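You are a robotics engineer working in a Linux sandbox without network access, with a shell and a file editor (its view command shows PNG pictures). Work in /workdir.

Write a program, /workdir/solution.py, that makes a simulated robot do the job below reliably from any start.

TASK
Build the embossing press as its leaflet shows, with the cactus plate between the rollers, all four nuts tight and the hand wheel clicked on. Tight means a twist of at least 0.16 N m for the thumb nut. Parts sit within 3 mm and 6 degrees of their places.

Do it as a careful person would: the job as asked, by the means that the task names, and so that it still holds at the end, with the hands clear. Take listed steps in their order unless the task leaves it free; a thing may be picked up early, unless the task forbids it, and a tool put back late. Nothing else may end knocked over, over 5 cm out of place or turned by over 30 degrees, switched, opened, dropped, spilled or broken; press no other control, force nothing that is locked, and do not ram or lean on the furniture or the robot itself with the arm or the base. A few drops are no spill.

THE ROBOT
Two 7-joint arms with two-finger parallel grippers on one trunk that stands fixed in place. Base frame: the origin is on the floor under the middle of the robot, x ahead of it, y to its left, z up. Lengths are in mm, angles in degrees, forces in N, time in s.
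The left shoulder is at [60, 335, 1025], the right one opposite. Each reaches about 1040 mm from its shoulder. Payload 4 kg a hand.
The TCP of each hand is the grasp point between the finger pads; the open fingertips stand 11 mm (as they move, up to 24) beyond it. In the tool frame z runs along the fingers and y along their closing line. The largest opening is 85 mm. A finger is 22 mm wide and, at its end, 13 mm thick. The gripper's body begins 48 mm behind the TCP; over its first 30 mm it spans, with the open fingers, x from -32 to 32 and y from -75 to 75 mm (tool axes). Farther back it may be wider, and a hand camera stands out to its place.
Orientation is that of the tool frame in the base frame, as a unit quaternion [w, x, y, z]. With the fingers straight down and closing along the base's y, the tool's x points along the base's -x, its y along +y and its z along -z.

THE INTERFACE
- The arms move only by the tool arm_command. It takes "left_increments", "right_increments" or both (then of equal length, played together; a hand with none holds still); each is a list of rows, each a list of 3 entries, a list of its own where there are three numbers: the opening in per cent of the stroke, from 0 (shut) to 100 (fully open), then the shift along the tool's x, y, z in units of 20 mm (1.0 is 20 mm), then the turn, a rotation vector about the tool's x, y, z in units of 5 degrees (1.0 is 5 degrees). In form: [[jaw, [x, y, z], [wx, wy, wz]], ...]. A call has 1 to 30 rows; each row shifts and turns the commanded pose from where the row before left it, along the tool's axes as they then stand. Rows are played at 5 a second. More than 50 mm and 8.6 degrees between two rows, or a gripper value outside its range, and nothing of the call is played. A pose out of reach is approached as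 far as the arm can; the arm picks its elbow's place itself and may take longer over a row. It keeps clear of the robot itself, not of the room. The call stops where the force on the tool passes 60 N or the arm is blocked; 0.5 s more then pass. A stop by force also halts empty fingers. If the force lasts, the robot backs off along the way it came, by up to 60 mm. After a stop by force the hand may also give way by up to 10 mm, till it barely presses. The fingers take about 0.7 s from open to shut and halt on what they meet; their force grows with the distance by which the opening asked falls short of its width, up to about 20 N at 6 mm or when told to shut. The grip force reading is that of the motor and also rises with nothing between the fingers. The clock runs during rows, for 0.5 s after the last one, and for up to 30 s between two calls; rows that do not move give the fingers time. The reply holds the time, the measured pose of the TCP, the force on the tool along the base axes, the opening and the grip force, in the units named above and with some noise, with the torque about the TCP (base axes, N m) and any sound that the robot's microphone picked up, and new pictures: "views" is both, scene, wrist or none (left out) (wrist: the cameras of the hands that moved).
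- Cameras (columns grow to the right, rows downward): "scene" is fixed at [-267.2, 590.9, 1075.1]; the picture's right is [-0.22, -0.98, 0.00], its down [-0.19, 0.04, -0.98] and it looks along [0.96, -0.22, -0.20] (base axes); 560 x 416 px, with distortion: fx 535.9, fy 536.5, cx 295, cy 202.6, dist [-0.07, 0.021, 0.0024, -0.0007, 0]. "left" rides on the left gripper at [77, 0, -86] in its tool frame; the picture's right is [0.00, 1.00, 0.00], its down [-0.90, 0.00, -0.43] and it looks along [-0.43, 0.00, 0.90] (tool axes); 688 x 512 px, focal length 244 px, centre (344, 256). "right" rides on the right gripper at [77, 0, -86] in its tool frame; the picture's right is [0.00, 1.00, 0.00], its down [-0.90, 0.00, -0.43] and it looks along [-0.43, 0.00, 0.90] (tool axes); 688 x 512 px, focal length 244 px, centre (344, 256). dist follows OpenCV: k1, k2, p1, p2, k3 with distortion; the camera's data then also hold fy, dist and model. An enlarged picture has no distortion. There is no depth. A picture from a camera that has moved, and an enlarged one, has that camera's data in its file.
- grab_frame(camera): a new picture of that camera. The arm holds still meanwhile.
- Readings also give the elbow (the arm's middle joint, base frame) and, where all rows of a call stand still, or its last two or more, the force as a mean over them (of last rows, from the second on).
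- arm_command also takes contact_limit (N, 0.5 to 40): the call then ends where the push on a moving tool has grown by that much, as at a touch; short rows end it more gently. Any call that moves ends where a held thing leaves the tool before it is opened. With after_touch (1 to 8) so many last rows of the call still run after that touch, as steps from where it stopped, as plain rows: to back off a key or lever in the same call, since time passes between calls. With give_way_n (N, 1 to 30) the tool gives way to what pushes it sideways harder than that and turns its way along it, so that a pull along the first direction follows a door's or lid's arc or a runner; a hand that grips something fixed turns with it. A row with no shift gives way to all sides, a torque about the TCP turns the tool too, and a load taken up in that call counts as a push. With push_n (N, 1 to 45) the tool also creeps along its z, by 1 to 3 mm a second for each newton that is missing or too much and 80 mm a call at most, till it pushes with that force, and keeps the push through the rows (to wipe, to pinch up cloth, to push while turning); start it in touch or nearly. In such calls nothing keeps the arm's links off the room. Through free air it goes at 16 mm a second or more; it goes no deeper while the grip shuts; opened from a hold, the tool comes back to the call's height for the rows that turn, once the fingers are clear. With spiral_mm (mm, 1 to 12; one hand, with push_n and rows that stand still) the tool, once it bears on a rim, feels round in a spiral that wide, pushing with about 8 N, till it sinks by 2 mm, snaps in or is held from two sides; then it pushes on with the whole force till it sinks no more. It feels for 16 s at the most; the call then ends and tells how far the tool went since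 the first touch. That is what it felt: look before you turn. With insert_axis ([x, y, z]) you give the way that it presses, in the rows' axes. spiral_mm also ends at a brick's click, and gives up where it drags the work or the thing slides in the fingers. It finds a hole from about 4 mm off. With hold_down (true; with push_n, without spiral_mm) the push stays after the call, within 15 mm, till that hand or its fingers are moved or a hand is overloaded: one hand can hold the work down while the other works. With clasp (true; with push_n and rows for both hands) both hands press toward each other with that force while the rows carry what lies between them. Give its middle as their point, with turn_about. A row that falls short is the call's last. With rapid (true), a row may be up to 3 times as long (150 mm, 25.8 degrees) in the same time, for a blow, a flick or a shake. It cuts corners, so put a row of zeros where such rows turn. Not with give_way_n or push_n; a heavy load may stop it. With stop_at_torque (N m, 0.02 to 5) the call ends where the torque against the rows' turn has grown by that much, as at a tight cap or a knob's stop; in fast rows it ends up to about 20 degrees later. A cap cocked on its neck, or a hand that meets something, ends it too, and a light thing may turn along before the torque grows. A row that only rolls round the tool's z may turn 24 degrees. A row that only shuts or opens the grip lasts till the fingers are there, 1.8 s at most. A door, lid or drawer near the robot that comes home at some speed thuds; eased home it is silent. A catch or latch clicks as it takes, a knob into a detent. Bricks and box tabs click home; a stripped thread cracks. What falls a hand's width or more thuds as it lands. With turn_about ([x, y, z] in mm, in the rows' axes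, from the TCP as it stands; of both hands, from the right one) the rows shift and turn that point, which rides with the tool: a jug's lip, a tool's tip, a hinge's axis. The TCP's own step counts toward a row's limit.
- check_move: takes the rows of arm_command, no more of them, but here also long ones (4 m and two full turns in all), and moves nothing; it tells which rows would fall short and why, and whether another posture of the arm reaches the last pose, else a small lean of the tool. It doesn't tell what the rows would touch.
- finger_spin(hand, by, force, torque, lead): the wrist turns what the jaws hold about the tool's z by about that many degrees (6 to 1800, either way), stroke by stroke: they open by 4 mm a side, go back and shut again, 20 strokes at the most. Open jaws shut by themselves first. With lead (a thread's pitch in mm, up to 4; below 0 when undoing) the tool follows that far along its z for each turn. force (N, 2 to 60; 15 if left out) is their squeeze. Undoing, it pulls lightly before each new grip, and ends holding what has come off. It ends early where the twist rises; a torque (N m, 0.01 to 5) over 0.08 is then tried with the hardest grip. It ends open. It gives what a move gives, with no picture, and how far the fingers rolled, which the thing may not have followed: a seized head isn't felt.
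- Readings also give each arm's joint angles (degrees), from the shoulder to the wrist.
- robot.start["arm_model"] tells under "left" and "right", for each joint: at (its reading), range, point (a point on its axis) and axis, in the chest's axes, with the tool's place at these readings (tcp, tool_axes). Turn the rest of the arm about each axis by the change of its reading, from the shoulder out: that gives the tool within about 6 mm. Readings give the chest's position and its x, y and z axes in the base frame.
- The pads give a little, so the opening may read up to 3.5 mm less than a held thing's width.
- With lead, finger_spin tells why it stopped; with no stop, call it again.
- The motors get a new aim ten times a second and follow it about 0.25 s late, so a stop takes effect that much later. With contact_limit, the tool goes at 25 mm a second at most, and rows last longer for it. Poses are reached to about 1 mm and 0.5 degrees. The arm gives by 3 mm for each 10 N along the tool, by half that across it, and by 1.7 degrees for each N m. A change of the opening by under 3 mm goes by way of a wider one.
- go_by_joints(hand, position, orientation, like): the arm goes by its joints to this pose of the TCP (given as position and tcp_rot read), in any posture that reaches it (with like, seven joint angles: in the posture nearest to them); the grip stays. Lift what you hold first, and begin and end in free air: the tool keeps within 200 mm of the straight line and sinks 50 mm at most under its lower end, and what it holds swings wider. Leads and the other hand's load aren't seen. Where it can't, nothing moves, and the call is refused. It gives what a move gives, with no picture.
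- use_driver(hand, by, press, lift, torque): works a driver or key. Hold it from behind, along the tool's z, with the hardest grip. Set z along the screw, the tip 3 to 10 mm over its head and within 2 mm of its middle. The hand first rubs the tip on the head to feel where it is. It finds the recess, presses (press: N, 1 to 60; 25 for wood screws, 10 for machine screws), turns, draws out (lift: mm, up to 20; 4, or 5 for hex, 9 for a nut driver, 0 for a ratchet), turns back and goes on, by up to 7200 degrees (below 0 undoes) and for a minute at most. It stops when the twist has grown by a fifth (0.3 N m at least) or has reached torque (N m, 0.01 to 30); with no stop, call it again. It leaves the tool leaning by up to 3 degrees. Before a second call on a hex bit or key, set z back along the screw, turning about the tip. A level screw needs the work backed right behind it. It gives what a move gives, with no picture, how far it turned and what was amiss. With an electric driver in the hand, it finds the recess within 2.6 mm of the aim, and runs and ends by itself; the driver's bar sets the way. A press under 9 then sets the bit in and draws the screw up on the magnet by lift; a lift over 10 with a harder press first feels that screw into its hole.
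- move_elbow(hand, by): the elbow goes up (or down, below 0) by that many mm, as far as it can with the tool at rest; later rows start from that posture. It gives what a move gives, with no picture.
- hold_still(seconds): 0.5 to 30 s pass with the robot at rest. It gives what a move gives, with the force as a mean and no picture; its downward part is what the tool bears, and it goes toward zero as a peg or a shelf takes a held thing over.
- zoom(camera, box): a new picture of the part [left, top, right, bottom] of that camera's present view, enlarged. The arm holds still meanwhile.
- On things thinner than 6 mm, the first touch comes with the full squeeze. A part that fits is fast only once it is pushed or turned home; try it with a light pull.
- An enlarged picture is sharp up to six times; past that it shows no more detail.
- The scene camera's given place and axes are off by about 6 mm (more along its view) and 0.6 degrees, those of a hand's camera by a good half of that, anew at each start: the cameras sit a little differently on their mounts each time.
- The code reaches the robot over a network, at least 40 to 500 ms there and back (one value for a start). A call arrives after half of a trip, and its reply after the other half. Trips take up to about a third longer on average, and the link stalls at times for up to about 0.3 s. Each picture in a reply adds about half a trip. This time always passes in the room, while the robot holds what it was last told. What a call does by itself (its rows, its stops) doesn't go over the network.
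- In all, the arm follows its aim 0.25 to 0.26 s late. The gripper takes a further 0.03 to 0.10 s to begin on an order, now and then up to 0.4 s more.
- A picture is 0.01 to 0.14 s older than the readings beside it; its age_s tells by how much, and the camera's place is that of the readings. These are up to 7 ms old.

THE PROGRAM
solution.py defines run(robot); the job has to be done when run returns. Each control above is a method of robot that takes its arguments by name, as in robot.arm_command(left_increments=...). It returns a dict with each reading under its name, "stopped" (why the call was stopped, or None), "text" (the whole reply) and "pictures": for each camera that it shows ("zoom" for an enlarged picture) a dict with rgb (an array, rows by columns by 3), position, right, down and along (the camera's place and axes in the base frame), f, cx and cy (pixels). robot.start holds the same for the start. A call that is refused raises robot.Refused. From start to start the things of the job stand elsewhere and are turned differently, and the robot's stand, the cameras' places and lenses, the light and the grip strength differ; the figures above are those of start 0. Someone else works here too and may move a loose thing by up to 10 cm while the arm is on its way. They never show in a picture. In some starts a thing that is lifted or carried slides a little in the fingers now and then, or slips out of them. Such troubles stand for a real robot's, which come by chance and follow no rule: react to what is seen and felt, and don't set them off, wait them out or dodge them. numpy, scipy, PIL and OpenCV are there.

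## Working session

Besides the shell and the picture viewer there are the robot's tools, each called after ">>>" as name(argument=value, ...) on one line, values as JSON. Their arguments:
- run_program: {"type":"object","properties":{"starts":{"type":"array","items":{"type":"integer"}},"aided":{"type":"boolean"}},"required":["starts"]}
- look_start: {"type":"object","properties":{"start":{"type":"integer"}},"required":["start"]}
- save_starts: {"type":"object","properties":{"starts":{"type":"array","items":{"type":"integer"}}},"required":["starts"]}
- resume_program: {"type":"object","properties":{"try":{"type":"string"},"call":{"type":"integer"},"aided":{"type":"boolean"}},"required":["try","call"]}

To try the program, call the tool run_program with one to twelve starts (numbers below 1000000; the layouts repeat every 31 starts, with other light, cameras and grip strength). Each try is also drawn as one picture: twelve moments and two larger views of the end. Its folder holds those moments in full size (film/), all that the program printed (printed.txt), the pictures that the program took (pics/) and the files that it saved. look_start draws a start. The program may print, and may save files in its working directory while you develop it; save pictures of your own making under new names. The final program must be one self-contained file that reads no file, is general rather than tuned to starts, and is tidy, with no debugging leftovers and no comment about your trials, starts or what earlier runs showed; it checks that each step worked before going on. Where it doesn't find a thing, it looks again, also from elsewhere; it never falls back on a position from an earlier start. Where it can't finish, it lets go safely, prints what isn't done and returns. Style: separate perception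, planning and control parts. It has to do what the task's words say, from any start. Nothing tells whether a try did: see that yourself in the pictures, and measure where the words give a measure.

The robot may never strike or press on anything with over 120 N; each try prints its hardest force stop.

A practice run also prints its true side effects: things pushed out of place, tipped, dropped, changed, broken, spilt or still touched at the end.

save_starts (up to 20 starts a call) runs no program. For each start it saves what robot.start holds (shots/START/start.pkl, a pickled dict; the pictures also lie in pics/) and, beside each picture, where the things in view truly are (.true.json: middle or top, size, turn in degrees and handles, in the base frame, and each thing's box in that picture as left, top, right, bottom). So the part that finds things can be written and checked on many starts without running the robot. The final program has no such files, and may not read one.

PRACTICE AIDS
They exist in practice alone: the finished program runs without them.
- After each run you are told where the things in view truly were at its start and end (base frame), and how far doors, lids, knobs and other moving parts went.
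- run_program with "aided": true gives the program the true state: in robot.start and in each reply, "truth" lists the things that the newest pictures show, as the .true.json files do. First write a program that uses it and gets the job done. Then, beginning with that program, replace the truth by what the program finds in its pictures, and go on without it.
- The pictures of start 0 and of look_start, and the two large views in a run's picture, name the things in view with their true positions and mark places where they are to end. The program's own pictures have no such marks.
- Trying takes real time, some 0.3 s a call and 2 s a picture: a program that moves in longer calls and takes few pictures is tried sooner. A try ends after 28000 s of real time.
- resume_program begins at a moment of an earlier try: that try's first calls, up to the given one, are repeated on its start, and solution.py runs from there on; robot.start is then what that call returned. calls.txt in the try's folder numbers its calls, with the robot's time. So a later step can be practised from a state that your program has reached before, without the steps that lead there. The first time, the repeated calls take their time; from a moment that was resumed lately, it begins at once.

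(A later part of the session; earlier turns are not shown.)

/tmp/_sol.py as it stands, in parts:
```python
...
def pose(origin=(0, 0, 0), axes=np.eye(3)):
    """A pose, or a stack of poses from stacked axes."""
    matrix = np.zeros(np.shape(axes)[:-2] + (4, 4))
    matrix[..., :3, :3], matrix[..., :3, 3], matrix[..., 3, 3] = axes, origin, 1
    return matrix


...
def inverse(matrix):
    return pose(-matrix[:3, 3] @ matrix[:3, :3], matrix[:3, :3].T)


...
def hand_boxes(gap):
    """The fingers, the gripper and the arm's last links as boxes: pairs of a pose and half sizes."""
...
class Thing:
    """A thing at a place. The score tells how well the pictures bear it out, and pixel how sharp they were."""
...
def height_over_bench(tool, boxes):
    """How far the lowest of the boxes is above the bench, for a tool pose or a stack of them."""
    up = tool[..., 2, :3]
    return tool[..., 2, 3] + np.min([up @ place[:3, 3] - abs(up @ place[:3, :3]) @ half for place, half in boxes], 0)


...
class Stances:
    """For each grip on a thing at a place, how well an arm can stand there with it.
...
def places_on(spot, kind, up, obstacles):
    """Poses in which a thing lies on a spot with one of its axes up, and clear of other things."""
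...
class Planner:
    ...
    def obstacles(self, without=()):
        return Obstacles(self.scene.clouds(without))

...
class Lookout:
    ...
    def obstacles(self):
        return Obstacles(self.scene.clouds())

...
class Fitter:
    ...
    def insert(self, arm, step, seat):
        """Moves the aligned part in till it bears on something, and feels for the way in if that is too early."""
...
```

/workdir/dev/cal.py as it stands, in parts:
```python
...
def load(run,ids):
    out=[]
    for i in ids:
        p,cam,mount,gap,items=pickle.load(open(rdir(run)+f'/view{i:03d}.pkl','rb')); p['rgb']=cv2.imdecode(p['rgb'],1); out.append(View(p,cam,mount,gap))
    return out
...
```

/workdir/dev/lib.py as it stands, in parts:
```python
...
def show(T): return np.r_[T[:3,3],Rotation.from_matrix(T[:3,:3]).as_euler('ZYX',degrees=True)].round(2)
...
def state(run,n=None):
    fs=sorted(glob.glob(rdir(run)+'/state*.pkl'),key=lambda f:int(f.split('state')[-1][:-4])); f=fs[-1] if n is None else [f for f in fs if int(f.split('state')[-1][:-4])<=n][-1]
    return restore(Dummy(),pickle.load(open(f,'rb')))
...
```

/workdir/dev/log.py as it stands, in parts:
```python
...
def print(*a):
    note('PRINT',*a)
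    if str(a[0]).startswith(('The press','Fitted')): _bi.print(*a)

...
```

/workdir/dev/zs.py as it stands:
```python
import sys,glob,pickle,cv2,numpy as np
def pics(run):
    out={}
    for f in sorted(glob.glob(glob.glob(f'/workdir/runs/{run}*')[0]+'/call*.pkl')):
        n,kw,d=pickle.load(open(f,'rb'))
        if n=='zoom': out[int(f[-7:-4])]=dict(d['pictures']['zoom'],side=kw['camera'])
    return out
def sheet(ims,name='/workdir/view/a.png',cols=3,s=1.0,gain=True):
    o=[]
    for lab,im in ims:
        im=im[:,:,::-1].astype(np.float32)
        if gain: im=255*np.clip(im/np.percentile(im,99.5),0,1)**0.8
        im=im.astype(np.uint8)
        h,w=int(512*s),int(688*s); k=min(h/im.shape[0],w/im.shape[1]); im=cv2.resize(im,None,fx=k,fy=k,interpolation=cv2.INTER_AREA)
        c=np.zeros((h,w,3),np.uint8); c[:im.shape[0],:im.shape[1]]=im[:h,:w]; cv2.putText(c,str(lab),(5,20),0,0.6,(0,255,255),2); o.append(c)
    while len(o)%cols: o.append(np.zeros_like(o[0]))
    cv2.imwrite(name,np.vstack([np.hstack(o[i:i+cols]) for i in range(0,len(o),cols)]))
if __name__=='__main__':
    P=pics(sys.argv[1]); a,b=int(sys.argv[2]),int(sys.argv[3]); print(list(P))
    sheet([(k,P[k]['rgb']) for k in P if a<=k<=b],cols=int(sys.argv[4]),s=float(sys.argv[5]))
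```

```bash
cd /workdir && grep -n "" runs/030_start190/log.txt | awk -F: '$1>=95 && $1<=260' | grep -v "seed\|review\|zoom\|^[0-9]*:press" | cut -c1-200 | head -120
```

```text
97:   new cap bar [-310.9 51.3 5.0 -103.7 -0.0 -0.1] 0.87
101:   new thumb nut [-257.5 105.0 7.0 179.9 -0.0 -0.2] 0.6
110:   new feed table [-267.1 217.7 3.1 -63.8 -0.0 0.1] 0.74
116:   new thumb nut [-301.2 198.7 7.0 -180.0 -0.0 -0.0] 0.63
120:   new thumb nut [-356.3 129.5 7.0 -180.0 -0.0 -0.0] 0.67
124:   new thumb nut [-250.6 169.0 7.0 -179.9 0.1 -0.0] 0.67
128:   new thumb nut [-257.8 104.2 7.0 -180.0 0.0 -0.0] 0.69
130:survey 
131:  leaflet [-1.7 158.4 0.0 1.5 0.0 -0.0] 1.00 
132:  leaflet [-638.8 161.9 -0.0 0.4 0.0 -0.0] 1.00 
133:  garden board [-407.5 -8.7 10.4 0.3 -0.3 -0.1] 0.61 
134:  cactus plate [9.9 113.5 19.4 -3.4 0.4 0.4] 0.82 
135:  hand wheel [315.2 55.4 31.0 3.3 -15.0 0.0] 0.83 
136:  black roller [-237.1 5.5 20.9 -170.4 -30.0 -0.0] 0.76 
137:  feed table [131.1 28.1 8.8 -92.2 0.2 -10.2] 0.90 
138:  feed table [-267.1 217.7 3.1 -63.8 -0.0 0.1] 0.74 
139:  cap bar [324.8 223.6 17.3 -78.0 -5.2 11.4] 0.88 
140:  cap bar [-310.9 51.3 5.0 -103.7 -0.0 -0.1] 0.87 
141:  bearing block [245.3 47.9 16.0 -18.8 0.1 -0.0] 0.89 
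142:  bearing block [164.4 -53.4 16.0 -29.0 0.1 0.0] 0.88 
143:  bearing block [353.4 -27.7 16.0 -95.0 0.2 -0.1] 0.74 
144:  bearing block [292.3 -42.1 16.0 -110.9 0.2 -0.0] 0.72 
145:  thumb nut [-301.2 198.7 7.0 -180.0 -0.0 -0.0] 0.63 
146:  thumb nut [-356.3 129.5 7.0 -180.0 -0.0 -0.0] 0.67 
147:  thumb nut [-250.6 169.0 7.0 -179.9 0.1 -0.0] 0.67 
148:  thumb nut [-257.8 104.2 7.0 -180.0 0.0 -0.0] 0.69 
149:  steel roller [-171.9 16.6 21.0 9.8 -0.0 -0.2] 0.78
150:STEP lower back block 23
151:route [85.9 -35.3 106.7 -13.0 2.4 180.0]
152:#24 go_by_joints {'hand': 'left'} t=99.1 r9.1 c44 [519.3, 327.2, 848.1] F[-0.2, 0.4, 0.0] T[0.01, 0.03, 0.03] gap 85.0 j7 53.2 j6 48.1 
154:route [91.4 23.0 70.5 12.2 -0.2 173.7]
155:#26 go_by_joints {'hand': 'left'} t=101.5 r0.9 c44 [565.5, 365.8, 809.5] F[0.2, 0.4, -0.7] T[0.02, 0.03, -0.02] gap 85.0 j7 44.3 j6 52.5 
158:inspected [165.5 -55.7 16.0 -28.9 0.1 -0.0] 0.9153264821973238
159:TRANSFER left [-0.0 0.0 27.0 180.0 0.0 180.0] [165.5 -55.7 43.0 -28.9 0.1 180.0] [0.0 40.0 53.0 -0.0 0.0 180.0] [ 0.  0. 30.] 35 35 8.806831172384408
160:route [165.6 -55.7 85.0 -28.9 0.1 180.0]
161:#28 go_by_joints {'hand': 'left'} t=106.8 r1.6 c47 [561.9, 257.5, 824.1] F[0.1, 0.0, -0.1] T[0.01, -0.01, 0.01] gap 85.0 j7 64.6 j6 48.2 
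163:hover [164.6 -55.0 16.1 -29.4 0.3 -0.1] 0.9478205456897736 118 (1.1838979246574144, 0.5676452655946405)
164:#30 arm_command {'left_increments': 3} t=109.0 r0.7 c47 [562.9, 259.1, 817.4] F[0.2, 1.0, 0.7] T[-0.01, -0.01, 0.02] gap 34.8 j7 65.4 j6 47.3 
165:#31 arm_command {'left_increments': 9, 'contact_limit': 6} t=111.7 r1.0 c47 [560.8, 258.1, 783.4] F[0.4, 0.8, -0.6] T[0.04, -0.01, -0.04] gap 34.8 j7 65.1 j6 42.6 
166:#32 arm_command {'left_increments': 2} t=113.2 r0.9 c47 [560.9, 258.1, 783.6] F[-0.2, -0.3, -0.7] T[0.01, 0.0, 0.0] gap 18.6 j7 65.1 j6 42.6 
167:#33 arm_command {'left_increments': 2} t=114.5 r1.0 c47 [560.9, 258.1, 783.6] F[0.2, -0.1, -0.4] T[0.0, 0.0, 0.01] gap 18.6 j7 65.1 j6 42.6 
168:#34 arm_command {'left_increments': 5} t=116.4 r1.4 c47 [561.1, 258.1, 813.1] F[0.0, 0.2, -0.4] T[-0.01, 0.02, 0.0] gap 18.6 j7 65.1 j6 46.7 
170:in hand [-0.4 0.0 0.1 0.3 -0.5 0.1] 0.9367075610584805 81
171:route [109.4 90.0 87.9 -0.3 -0.5 -179.9] [-0.6 90.0 134.9 -0.3 -0.5 -179.9] [-0.6 40.0 126.9 -0.3 -0.5 -179.9]
172:#36 go_by_joints {'hand': 'left'} t=120.1 r1.7 c47 [625.6, 400.2, 828.8] F[-1.0, -0.5, 0.8] T[-0.03, -0.02, 0.01] gap 0.1 j7 53.2 j6 55.8 stopped (left hand): the held thing left the tool; the com
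173:PRINT lower back block: the left arm was stopped on its way
174:STEP lower back block 36
175:#37 arm_command {'left_increments': 2} t=122.1 r0.8 c47 [625.6, 400.1, 828.8] F[0.0, -0.2, -0.1] T[0.02, 0.01, -0.04] gap 84.7 j7 53.2 j6 55.8 
176:route [86.8 55.3 252.8 7.5 4.0 -172.7]
177:#38 go_by_joints {'hand': 'left'} t=124.2 r0.8 c47 [584.7, 392.3, 994.1] F[-0.4, 0.2, -0.6] T[-0.02, -0.01, 0.03] gap 84.7 j7 37.7 j6 72.1 
182:   new bearing block [182.4 11.5 14.0 86.5 -89.9 93.4] 0.84
185:route [-67.8 -8.3 190.0 7.0 -5.6 180.0]
186:#40 go_by_joints {'hand': 'left'} t=129.5 r1.5 c49 [430.2, 455.9, 930.1] F[-0.2, 0.3, -0.6] T[-0.01, 0.0, -0.01] gap 84.7 j7 63.7 j6 50.2 
188:route [-61.3 119.9 143.6 -1.2 -10.0 172.8]
189:#42 go_by_joints {'hand': 'left'} t=132.6 r1.0 c50 [525.7, 541.1, 883.0] F[-0.1, 0.2, -0.3] T[-0.03, 0.01, -0.02] gap 84.7 j7 83.2 j6 64.0 
191:route [-33.9 -94.9 183.3 -12.7 18.1 176.7]
192:#44 go_by_joints {'hand': 'left'} t=136.4 r1.2 c50 [393.8, 369.2, 923.9] F[0.9, -0.2, 0.2] T[0.02, 0.02, -0.02] gap 84.7 j7 45.4 j6 65.0 
194:route [102.4 1.7 104.7 7.0 2.4 180.0]
195:#46 go_by_joints {'hand': 'left'} t=139.3 r0.8 c50 [557.9, 343.9, 844.0] F[0.4, 0.1, 0.8] T[-0.01, 0.0, -0.01] gap 84.7 j7 37.7 j6 53.2 
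197:route [107.0 -59.3 72.5 -16.6 2.8 -174.5]
198:#48 go_by_joints {'hand': 'left'} t=142.1 r0.9 c50 [518.3, 296.7, 812.7] F[0.2, -0.6, -1.1] T[0.04, 0.0, -0.02] gap 84.7 j7 45.5 j6 36.2 
202:inspected [183.4 12.3 14.0 -34.8 -89.9 -145.7] 0.877323760407698
203:STAGING bearing block left [-20.0 0.0 -0.0 180.0 -90.0 0.0] [183.4 12.3 34.0 -0.5 0.1 -179.9] [215.0 -27.0 34.0 90.0 -0.0 180.0] 35 18.559030751248663
204:route [183.5 12.2 76.0 -0.5 0.1 -179.9]
205:#50 go_by_joints {'hand': 'left'} t=150.7 r2.8 c56 [622.7, 291.0, 816.4] F[-0.2, 0.0, -0.2] T[0.0, 0.0, 0.0] gap 84.7 j7 41.6 j6 53.9 
207:hover [182.8 11.7 13.8 42.9 -89.9 136.8] 0.9163724180367196 101 (0.9299696592642682, 0.196437598740491)
208:#52 arm_command {'left_increments': 3} t=152.8 r0.7 c56 [620.3, 292.0, 808.6] F[0.1, 0.4, 0.1] T[0.02, -0.02, 0.01] gap 35.1 j7 41.5 j6 52.8 
209:#53 arm_command {'left_increments': 9, 'contact_limit': 6} t=155.6 r1.0 c56 [621.6, 293.5, 773.2] F[0.2, 0.1, 0.2] T[-0.01, 0.01, 0.02] gap 35.1 j7 41.4 j6 48.7 
210:#54 arm_command {'left_increments': 2} t=157.1 r0.8 c56 [621.6, 293.5, 773.4] F[0.9, -0.2, 0.7] T[0.01, -0.02, 0.0] gap 19.0 j7 41.4 j6 48.7 
211:#55 arm_command {'left_increments': 2} t=158.4 r0.8 c56 [621.6, 293.5, 773.4] F[0.5, 0.1, 1.1] T[0.01, -0.02, 0.03] gap 19.0 j7 41.4 j6 48.7 
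212:#56 arm_command {'left_increments': 5} t=160.3 r2.6 c56 [622.4, 291.1, 803.6] F[-0.7, 0.4, -2.0] T[0.0, 0.04, 0.01] gap 19.0 j7 41.3 j6 52.2 
214:in hand [-1.0 0.0 0.3 -0.2 0.5 0.0] 0.8566466244076897 60
215:route [215.1 -27.5 62.9 90.0 -0.5 -179.8]
216:#58 go_by_joints {'hand': 'left'} t=167.2 r4.3 c56 [616.2, 241.7, 802.2] F[0.5, 0.3, -1.6] T[0.01, 0.04, 0.0] gap 19.0 j7 -52.9 j6 52.7 
218:in hand [-0.2 -0.1 0.1 0.1 0.1 -0.1] 0.8689643964114359 58
219:#60 arm_command {'left_increments': 12, 'contact_limit': 3} t=171.1 r2.1 c57 [616.8, 241.8, 773.9] F[0.6, 0.6, 0.3] T[0.01, 0.0, 0.02] gap 19.0 j7 -53.4 j6 48.4 stopped in row 11 (left hand): the 
220:#61 arm_command {'left_increments': 2} t=172.6 r1.0 c57 [616.7, 241.9, 774.0] F[0.2, 0.6, -0.2] T[0.0, 0.0, 0.0] gap 34.9 j7 -53.4 j6 48.3 
221:#62 arm_command {'left_increments': 6} t=174.7 r0.9 c57 [616.2, 240.0, 816.1] F[-0.5, 0.8, 0.4] T[0.05, 0.02, 0.01] gap 34.9 j7 -53.4 j6 53.4 
222:#63 arm_command {'left_increments': 2} t=176.4 r0.6 c57 [616.1, 240.0, 815.6] F[0.3, -0.2, 0.4] T[-0.02, -0.04, -0.01] gap 85.3 j7 -53.4 j6 53.4 
223:STEP lower back block 63
224:route [210.8 -107.5 104.7 87.0 2.4 180.0]
225:#64 go_by_joints {'hand': 'left'} t=178.0 r0.7 c57 [556.6, 187.8, 845.6] F[-0.3, -0.2, -0.6] T[0.01, -0.03, 0.0] gap 85.3 j7 -55.8 j6 54.0 
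227:route [148.1 -103.7 75.4 109.6 4.9 175.2]
228:#66 go_by_joints {'hand': 'left'} t=180.6 r0.9 c57 [515.5, 235.5, 817.0] F[0.0, 0.1, 0.0] T[0.0, 0.03, -0.03] gap 85.3 j7 -63.0 j6 36.9 
232:inspected [215.5 -26.3 14.0 -73.5 89.9 -163.7] 0.8856532333151955
233:STAGING bearing block left [-13.5 0.0 10.3 0.0 -52.5 180.0] [215.5 -16.0 27.5 90.2 37.6 180.0] [206.3 -17.3 26.3 -30.0 -52.5 180.0] 35 58.1767110303959
234:route [215.3 9.6 60.7 90.2 37.6 180.0]
235:#68 go_by_joints {'hand': 'left'} t=192.1 r3.4 c65 [616.5, 235.7, 801.7] F[0.9, 0.0, -1.2] T[0.01, 0.06, -0.01] gap 85.3 j7 -51.8 j6 72.3 
236:#69 go_by_joints {'hand': 'left'} t=195.1 r1.7 c65 [642.9, 267.0, 801.5] F[-1.1, -0.3, -0.5] T[-0.03, 0.02, 0.02] gap 85.3 j7 -41.1 j6 106.8 
238:hover [215.0 -27.6 14.0 -95.4 89.9 174.5] 0.931983219278769 120 (1.373912971687269, 0.06492223501397998)
239:#71 arm_command {'left_increments': 3} t=197.3 r0.8 c65 [638.7, 264.6, 793.5] F[0.9, -0.5, 1.2] T[0.03, 0.0, -0.02] gap 34.2 j7 -39.4 j6 104.8 
240:#72 arm_command {'left_increments': 9, 'contact_limit': 6} t=200.2 r1.2 c65 [623.6, 248.5, 766.2] F[-0.4, -0.2, -0.2] T[0.0, -0.01, 0.01] gap 34.2 j7 -37.3 j6 97.4 
241:#73 arm_command {'left_increments': 2} t=201.9 r1.0 c65 [623.7, 248.7, 766.4] F[0.2, 0.2, 0.0] T[-0.01, -0.02, 0.0] gap 18.8 j7 -37.3 j6 97.3 
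242:#74 arm_command {'left_increments': 2} t=203.4 r1.1 c65 [623.7, 248.7, 766.4] F[-0.8, -0.5, 0.2] T[0.0, -0.01, -0.02] gap 18.8 j7 -37.3 j6 97.3 
243:#75 arm_command {'left_increments': 5} t=205.3 r1.6 c65 [624.2, 250.5, 797.1] F[0.2, 0.2, -1.6] T[0.02, -0.02, -0.03] gap 18.8 j7 -38.4 j6 99.6 
245:in hand [-0.6 -0.0 0.4 0.1 0.1 -0.1] 0.9009100211896005 50
246:route [215.0 -17.3 71.5 90.2 37.6 -180.0] [207.2 -17.7 70.9 -30.2 -52.6 -179.9] [207.2 -17.7 55.9 -30.2 -52.6 -179.9]
247:#77 go_by_joints {'hand': 'left'} t=207.6 r1.3 c65 [624.9, 248.7, 813.8] F[-0.4, -0.3, -1.3] T[-0.01, -0.02, 0.0] gap 18.8 j7 -39.0 j6 100.8 
248:#78 go_by_joints {'hand': 'left'} t=217.9 r7.9 c65 [619.0, 253.6, 809.8] F[0.6, 0.1, -0.7] T[0.02, 0.02, 0.01] gap 18.8 j7 140.7 j6 60.2 
249:#79 go_by_joints {'hand': 'left'} t=219.1 r0.9 c65 [618.6, 255.2, 795.7] F[0.3, 0.6, -0.8] T[-0.03, -0.01, 0.01] gap 18.8 j7 142.1 j6 59.4 
251:in hand [-0.0 0.1 0.2 0.0 -0.0 -0.0] 0.9084151182227237 51
252:#81 arm_command {'left_increments': 12, 'contact_limit': 3} t=222.8 r2.2 c65 [618.1, 253.8, 766.7] F[0.3, -0.6, 0.6] T[0.04, 0.01, -0.03] gap 18.8 j7 144.7 j6 57.6 stopped in row 11 (left hand): t
253:#82 arm_command {'left_increments': 2} t=224.3 r0.9 c66 [618.1, 253.8, 766.7] F[0.4, -0.9, -0.6] T[0.0, 0.01, 0.0] gap 35.4 j7 144.7 j6 57.6 
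254:#83 arm_command {'left_increments': 6} t=226.3 r0.9 c66 [608.7, 285.1, 792.3] F[0.1, 0.5, 0.9] T[-0.03, 0.04, -0.03] gap 35.4 j7 143.1 j6 61.3 
255:#84 arm_command {'left_increments': 2} t=228.0 r0.8 c66 [608.7, 285.2, 792.3] F[-0.2, 0.6, -0.6] T[0.0, 0.02, -0.01] gap 84.9 j7 143.0 j6 61.4 
256:STEP lower back block 84
257:route [178.6 -1.4 77.2 -30.2 -52.7 -179.8] [120.0 -40.0 77.2 -47.8 -0.2 173.7] [247.7 77.4 77.2 -47.8 -0.2 173.7] [247.7 77.4 70.5 -47.8 -0.2 173.7]
258:#85 go_by_joints {'hand': 'left'} t=229.5 r0.7 c66 [609.3, 285.5, 817.4] F[-0.4, -0.5, 0.0] T[0.02, 0.04, 0.0] gap 84.9 j7 140.6 j6 62.6 
259:#86 go_by_joints {'hand': 'left'} t=232.2 r1.2 c66 [535.1, 271.8, 794.7] F[-0.5, -0.4, 0.9] T[-0.02, 0.0, 0.02] gap 84.9 j7 116.1 j6 58.9 
260:#87 go_by_joints {'hand': 'left'} t=234.9 r1.1 c66 [541.8, 300.3, 817.7] F[0.3, 0.3, -0.6] T[0.01, -0.01, 0.0] gap 84.9 j7 89.7 j6 54.2 
```

```bash
cd /workdir && for f in runs/030_*/log.txt runs/029_*/log.txt runs/028_*/log.txt; do awk -v F=$f '/^STEP/{s=$0} /^inserted/{i=$0} /^spiralled/{print substr(F,6,12), substr(s,6,22), "|", substr(i,10,5), substr(i,index(i,"["),32), "|", substr($0,11,5), substr($0,index($0,"["),32)}' $f; done
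```

```text
030_start182 lower front block 55 | 62.62 [0.7 -0.8 -62.6 -0.3 0.1 0.0] [- | -0.17 [-0.7 -0.1 0.2 0.2 -0.0 0.5] [-1
030_start183 lower back block 22 | 65.95 [2.2 1.1 -66.0 -0.3 0.0 -0.2] [0 | -0.23 [-0.1 0.5 0.2 0.2 -0.4 0.7] [ -0
030_start185 thumb nut 2 478 | 10.78 [-0.3 -1.4 -10.8 0.0 0.0 -0.1] [ | 5.509 [-0.7 0.1 -5.5 -0.1 -0.8 -0.3] [
030_start185 thumb nut 4 580 | 9.662 [0.5 -0.6 -9.7 0.0 0.2 -0.2] [ 0 | 3.970 [-1.7 -0.4 -4.0 -0.5 -0.1 -0.3] 
030_start185 hand wheel 610 | 12.20 [-12.1 -0.4 -1.2 -0.1 -0.1 -0.0] | -0.19 [1.0 -0.9 -1.5 -0.2 -2.2 -0.3] [
030_start186 upper front block 164 | 33.28 [1.0 1.3 -33.3 0.1 -0.4 0.2] [-0 | 0.279 [-1.1 0.3 -0.3 0.2 -0.2 -0.4] [-
030_start186 cactus plate 301 | 2.609 [0.2 -0.2 -2.6 -0.1 -0.0 0.1] [- | 0.157 [-0.0 -2.2 -0.3 0.2 0.1 0.1] [-0
030_start187 upper front block 117 | 30.90 [0.1 -0.7 -30.9 0.1 -0.0 0.4] [  | 0.091 [-0.9 -1.3 -0.1 -0.2 0.3 -0.6] [
030_start188 thumb nut 1 498 | 11.78 [0.6 0.6 -11.8 0.2 -0.1 0.1] [-0 | 4.079 [-0.4 -0.7 -4.1 -0.1 -0.0 -0.4] 
030_start188 thumb nut 4 670 | 10.58 [-0.4 0.7 -10.6 0.2 0.3 0.1] [-0 | 4.377 [-0.4 0.4 -4.4 1.2 0.4 -0.2] [-0
030_start189 thumb nut 2 360 | 10.43 [-0.7 -0.4 -10.4 -0.1 0.2 -0.1]  | 5.214 [-2.2 -0.1 -5.2 0.5 1.7 0.1] [ 0
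030_start189 thumb nut 4 464 | 11.29 [0.1 0.5 -11.3 0.5 0.3 0.1] [-0. | 5.905 [-0.9 0.0 -5.9 1.0 1.5 -0.1] [-1
030_start190 cactus plate 320 | 3.720 [0.2 -0.5 -3.1 -0.2 -0.6 -0.0] [ | 1.251 [-3.5 -2.7 -1.0 0.8 -0.2 -0.8] [
030_start190 cactus plate 458 | 32.17 [-8.3 -3.0 -30.2 0.2 -0.8 0.7] [ | 23.69 [0.8 -4.6 -15.5 -1.0 -9.0 1.8] [
030_start190 cactus plate 458 | 33.03 [-7.2 -1.3 -32.4 0.1 0.2 0.6] [  | 20.84 [1.3 -0.1 -13.8 -0.0 -8.0 1.5] [
030_start190 cactus plate 458 | 32.10 [-8.8 -3.0 -30.7 -0.0 -0.0 0.3]  | 26.98 [-3.1 4.3 -24.6 -0.8 -2.7 0.3] [
030_start194 upper front block 130 | 32.33 [2.1 -0.0 -32.3 -0.1 -0.0 -0.1]  | 0.132 [-0.4 -0.5 -0.1 1.0 -0.5 -0.1] [
030_start203 left feed table 260 | 6.033 [1.6 0.6 -6.0 0.1 0.1 -0.1] [ 0. | 1.132 [0.3 -1.3 -1.1 -0.5 -0.1 -0.3] [
030_start203 back cap bar 346 | 2.502 [-1.0 -0.4 -2.4 -0.3 0.2 -0.4] [ | 2.122 [-0.4 -0.4 -1.9 -0.8 0.4 -0.3] [
030_start203 thumb nut 3 659 | 11.87 [0.3 0.0 -11.9 0.5 0.1 0.2] [ 0. | 4.967 [-1.6 -0.3 -5.0 0.4 0.5 0.1] [-0
030_start203 thumb nut 4 712 | 11.49 [1.2 -0.2 -11.5 0.4 -0.2 -0.5] [ | 5.394 [-0.9 0.7 -5.4 0.3 -0.2 0.6] [ 0
030_start203 hand wheel 744 | 13.96 [-13.8 -0.1 -1.3 -0.3 -0.4 -0.1] | -2.13 [3.0 0.6 -2.4 -0.4 -1.9 -0.1] [-
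030_start206 thumb nut 4 563 | 11.05 [1.9 -0.6 -11.1 -0.1 -0.1 -0.1]  | 6.061 [-2.8 1.2 -6.0 0.0 -0.3 0.0] [-0
029_start160 thumb nut 3 437 | 12.03 [1.2 0.6 -12.0 -0.1 0.1 0.0] [-0 | 6.637 [-0.5 -0.9 -6.6 0.1 0.6 -0.3] [-
029_start160 thumb nut 4 488 | 11.24 [0.3 -0.2 -11.2 -0.2 -0.2 -0.1]  | 5.446 [-0.5 0.2 -5.4 0.1 0.0 -0.1] [ 0
029_start168 thumb nut 2 363 | 11.21 [0.8 -0.3 -11.2 -0.3 -0.1 -0.0]  | 4.711 [-0.9 -0.6 -4.7 -0.0 0.2 -0.2] [
029_start168 thumb nut 3 411 | 12.08 [-0.0 0.4 -12.1 0.1 0.0 0.1] [ 0 | 6.074 [-2.2 0.1 -6.1 0.3 0.3 -0.3] [-0
029_start169 lower back block 21 | 2.525 [0.1 -0.0 -2.5 0.1 -0.0 -0.1] [  | 2.827 [-0.2 -1.0 -2.8 -0.0 0.4 0.2] [2
029_start170 right feed table 160 | 4.222 [-0.3 -0.9 -4.2 -0.2 -0.1 -0.1]  | 0.057 [-2.2 0.3 -0.1 -0.0 0.1 -0.1] [ 
029_start173 black roller 221 | 2.533 [-0.0 -0.3 -2.5 0.2 -0.5 0.1] [  | 1.840 [-0.5 -2.0 -1.8 -0.1 0.5 -1.2] [
029_start173 hand wheel 438 | 11.79 [-11.3 -0.6 -3.5 -0.1 0.3 0.0] [ | -1.65 [2.5 1.0 -1.8 0.2 -1.2 0.3] [ 0.
029_start174 upper front block 139 | 33.20 [-15.7 0.1 -29.3 -0.3 0.0 -0.1]  | 0.406 [0.0 -1.9 -0.1 -0.2 -1.0 -0.3] [
029_start175 thumb nut 2 452 | 7.017 [-1.2 -0.3 -7.0 -0.0 -0.1 0.0] [ | 3.712 [0.6 0.5 -3.7 4.4 1.2 -0.2] [-1.
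029_start175 thumb nut 3 518 | 10.60 [0.7 0.9 -10.6 0.6 0.1 -0.1] [-0 | 4.111 [1.6 1.2 -4.1 0.6 0.5 0.0] [-0.6
029_start177 right feed table 161 | 5.859 [2.0 -2.1 -5.9 -0.4 0.1 -0.2] [  | 1.365 [0.1 -0.5 -1.4 -0.4 0.0 -0.1] [0
029_start177 thumb nut 1 336 | 9.763 [0.1 0.1 -9.8 0.2 -0.0 0.1] [-0. | 4.852 [-2.2 0.1 -4.9 0.2 0.3 -0.2] [0.
029_start177 thumb nut 3 502 | 11.12 [-0.4 -1.3 -11.1 0.0 0.1 -0.1] [ | 5.411 [-1.2 -0.8 -5.4 -0.1 0.6 0.1] [0
029_start177 thumb nut 4 530 | 9.617 [0.9 -0.1 -9.6 0.2 -0.1 0.1] [-0 | 5.318 [-1.6 -0.2 -5.3 0.1 -0.1 0.3] [ 
029_start178 upper back block 94 | 33.15 [3.2 -1.1 -33.0 -0.3 0.0 -0.4] [ | -0.59 [-2.0 -0.5 0.3 -0.5 -0.9 -1.0] [
029_start178 upper front block 142 | 33.35 [-0.6 -2.5 -33.4 -0.2 -0.1 0.4]  | 0.049 [-2.1 -0.4 -0.1 0.3 -0.3 0.7] [-
029_start179 right feed table 156 | 6.975 [-3.0 -1.2 -6.6 -0.3 0.1 0.1] [0 | 1.685 [0.1 -1.7 -1.7 -0.3 -0.2 -0.2] [
029_start180 upper front block 141 | 33.66 [-3.0 -0.3 -33.6 -0.0 0.2 -0.0]  | 0.087 [1.7 1.1 -0.3 0.6 -0.2 0.3] [-1.
029_start180 cactus plate 215 | 2.778 [0.8 0.5 -2.8 -0.4 -0.0 0.1] [-0 | 2.298 [5.0 -2.8 -2.3 1.8 0.0 0.3] [-2.
029_start180 thumb nut 3 375 | 12.15 [-0.7 1.3 -12.2 -0.2 0.1 0.2] [- | 5.055 [0.0 0.0 -5.1 0.1 0.0 -0.2] [0.2
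029_start180 hand wheel 443 | 13.39 [-12.7 0.7 -4.4 0.5 0.1 -0.0] [  | -1.57 [2.1 -0.1 -0.8 0.2 -0.8 -0.3] [-
029_start181 lower front block 48 | 66.04 [0.1 -0.6 -66.0 -0.1 -0.3 -0.1]  | 1.247 [-0.8 -0.1 -1.2 -0.1 -0.5 -0.4] 
029_start181 thumb nut 1 415 | 7.926 [-2.9 -0.3 -7.9 0.1 -0.1 -0.0] [ | 6.231 [-2.7 -0.5 -6.2 -0.0 1.9 0.3] [ 
029_start181 thumb nut 3 524 | 12.02 [0.2 0.7 -12.0 0.5 0.1 0.1] [ 0. | 4.711 [-3.9 -0.0 -4.7 0.3 0.6 0.1] [-0
029_start181 thumb nut 4 575 | 10.09 [0.5 -1.0 -10.1 0.3 0.1 0.1] [ 0 | 5.995 [-2.4 0.4 -6.0 0.2 0.1 -0.3] [-0
029_start181 hand wheel 605 | 15.13 [-14.9 -0.1 -2.7 -0.1 -0.1 0.0]  | -0.20 [0.6 0.1 -1.6 -0.0 -0.7 -0.1] [-
028_start160 lower back block 49 | 74.21 [-45.6 2.4 -58.4 1.1 -0.5 0.3] [ | 64.71 [-45.4 2.5 -45.0 2.1 -3.8 0.3] [
028_start160 lower back block 217 | 69.02 [1.8 -0.2 -69.1 -0.3 0.1 -0.2] [ | 69.22 [1.0 -5.8 -69.3 -1.5 -0.1 0.3] [
028_start160 lower back block 217 | 69.99 [5.3 0.2 -69.9 -0.9 0.1 -0.1] [0 | 49.36 [-0.8 -9.8 -50.1 -3.1 0.7 -0.9] 
028_start161 thumb nut 2 384 | 10.51 [0.8 -0.2 -10.5 -0.0 -0.2 -0.1]  | 5.808 [-0.1 -0.7 -5.8 -0.1 0.1 -0.1] [
028_start161 hand wheel 474 | 15.38 [-15.3 -1.0 -1.0 0.1 -0.2 0.1] [ | -1.72 [2.4 1.5 -2.0 0.1 -1.7 0.2] [-0.
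028_start164 hand wheel 439 | 11.85 [-11.5 -0.5 -2.8 -0.1 -0.2 -0.1] | -1.05 [1.6 0.2 -2.5 0.2 -0.7 -0.0] [-0
028_start167 right feed table 268 | 3.347 [-0.4 -1.3 -3.3 0.0 -0.1 -0.2] [ | 0.246 [-1.3 -2.1 -0.2 -0.6 0.4 -0.7] [
028_start169 right feed table 184 | 2.778 [1.2 0.0 -2.9 0.0 -0.2 -0.1] [-0 | 0.418 [1.3 1.7 -0.7 -2.3 -0.6 -0.4] [3
028_start171 thumb nut 3 374 | 11.79 [0.8 -0.8 -11.8 -0.3 0.1 0.1] [  | 5.298 [-0.4 -0.8 -5.3 -0.8 0.3 0.1] [ 
028_start171 thumb nut 4 404 | 10.62 [0.9 -0.8 -10.6 -0.1 -0.2 0.1] [ | 4.230 [0.2 -0.3 -4.2 3.7 -0.2 0.7] [-1
```

```bash
cd /workdir && export OMP_NUM_THREADS=1 OPENBLAS_NUM_THREADS=1 && cat dev/ed.py; cat > /tmp/chk.py <<'E'
import sys; sys.path.insert(0,'/workdir/dev')
from lib import *
b=state('030_start190',491)
arm=b.arms[0]; load=arm.load
print(show(inverse(load.hold)), show(arm.aim))
pl=b.planner; obstacles=pl.obstacles()
spots=pl.spots(Thing(load.kind,arm.aim@load.hold)); print(spots)
for spot in spots:
    ps=list(places_on(spot+9*Z,load.kind,Z,obstacles)); print(spot,len(ps),[bool(Stances(arm,load.kind,p,obstacles,grips=load.grips).above_bench[0]) for p in ps])
tool=pose((0,0,3))@inverse(load.hold); print(height_over_bench(tool,hand_boxes(52)), height_over_bench(tool,hand_boxes(61)))
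E
python3 /tmp/chk.py
```

```text
def sub(f,a,b,n=1):
    f='/workdir/src/'+f if '/' not in f else f
    s=open(f).read(); assert a in s,(f,a); open(f,'w').write(s.replace(a,b) if n==0 else s.replace(a,b,n))
def span(f,a,b,new):
    f='/workdir/src/'+f
    s=open(f).read(); i=s.index(a); j=len(s) if b is None else s.index(b,i); open(f,'w').write(s[:i]+new+s[j:])
G,M,V,S,P,R,A,L,J='00_geometry.py 10_models.py 20_view.py 30_scene.py 40_planning.py 50_grips.py 60_arm.py 65_lookout.py 70_job.py'.split()
[  55.86    1.3     7.97    1.08   14.79 -177.51] [  55.91    1.48   92.43    1.15   14.9  -177.38]
[array([299., -54.,   0.]), array([326., -39.,   0.]), array([278., -30.,   0.]), array([329., -69.,   0.]), array([272., -69.,   0.]), array([152., -75.,   0.])]
[299. -54.   0.] 2 [False, False]
[326. -39.   0.] 0 []
[278. -30.   0.] 0 []
[329. -69.   0.] 2 [False, False]
[272. -69.   0.] 6 [False, False, False, False, False, False]
[152. -75.   0.] 2 [False, False]
-13.665099671018357 -11.906330775235524
```

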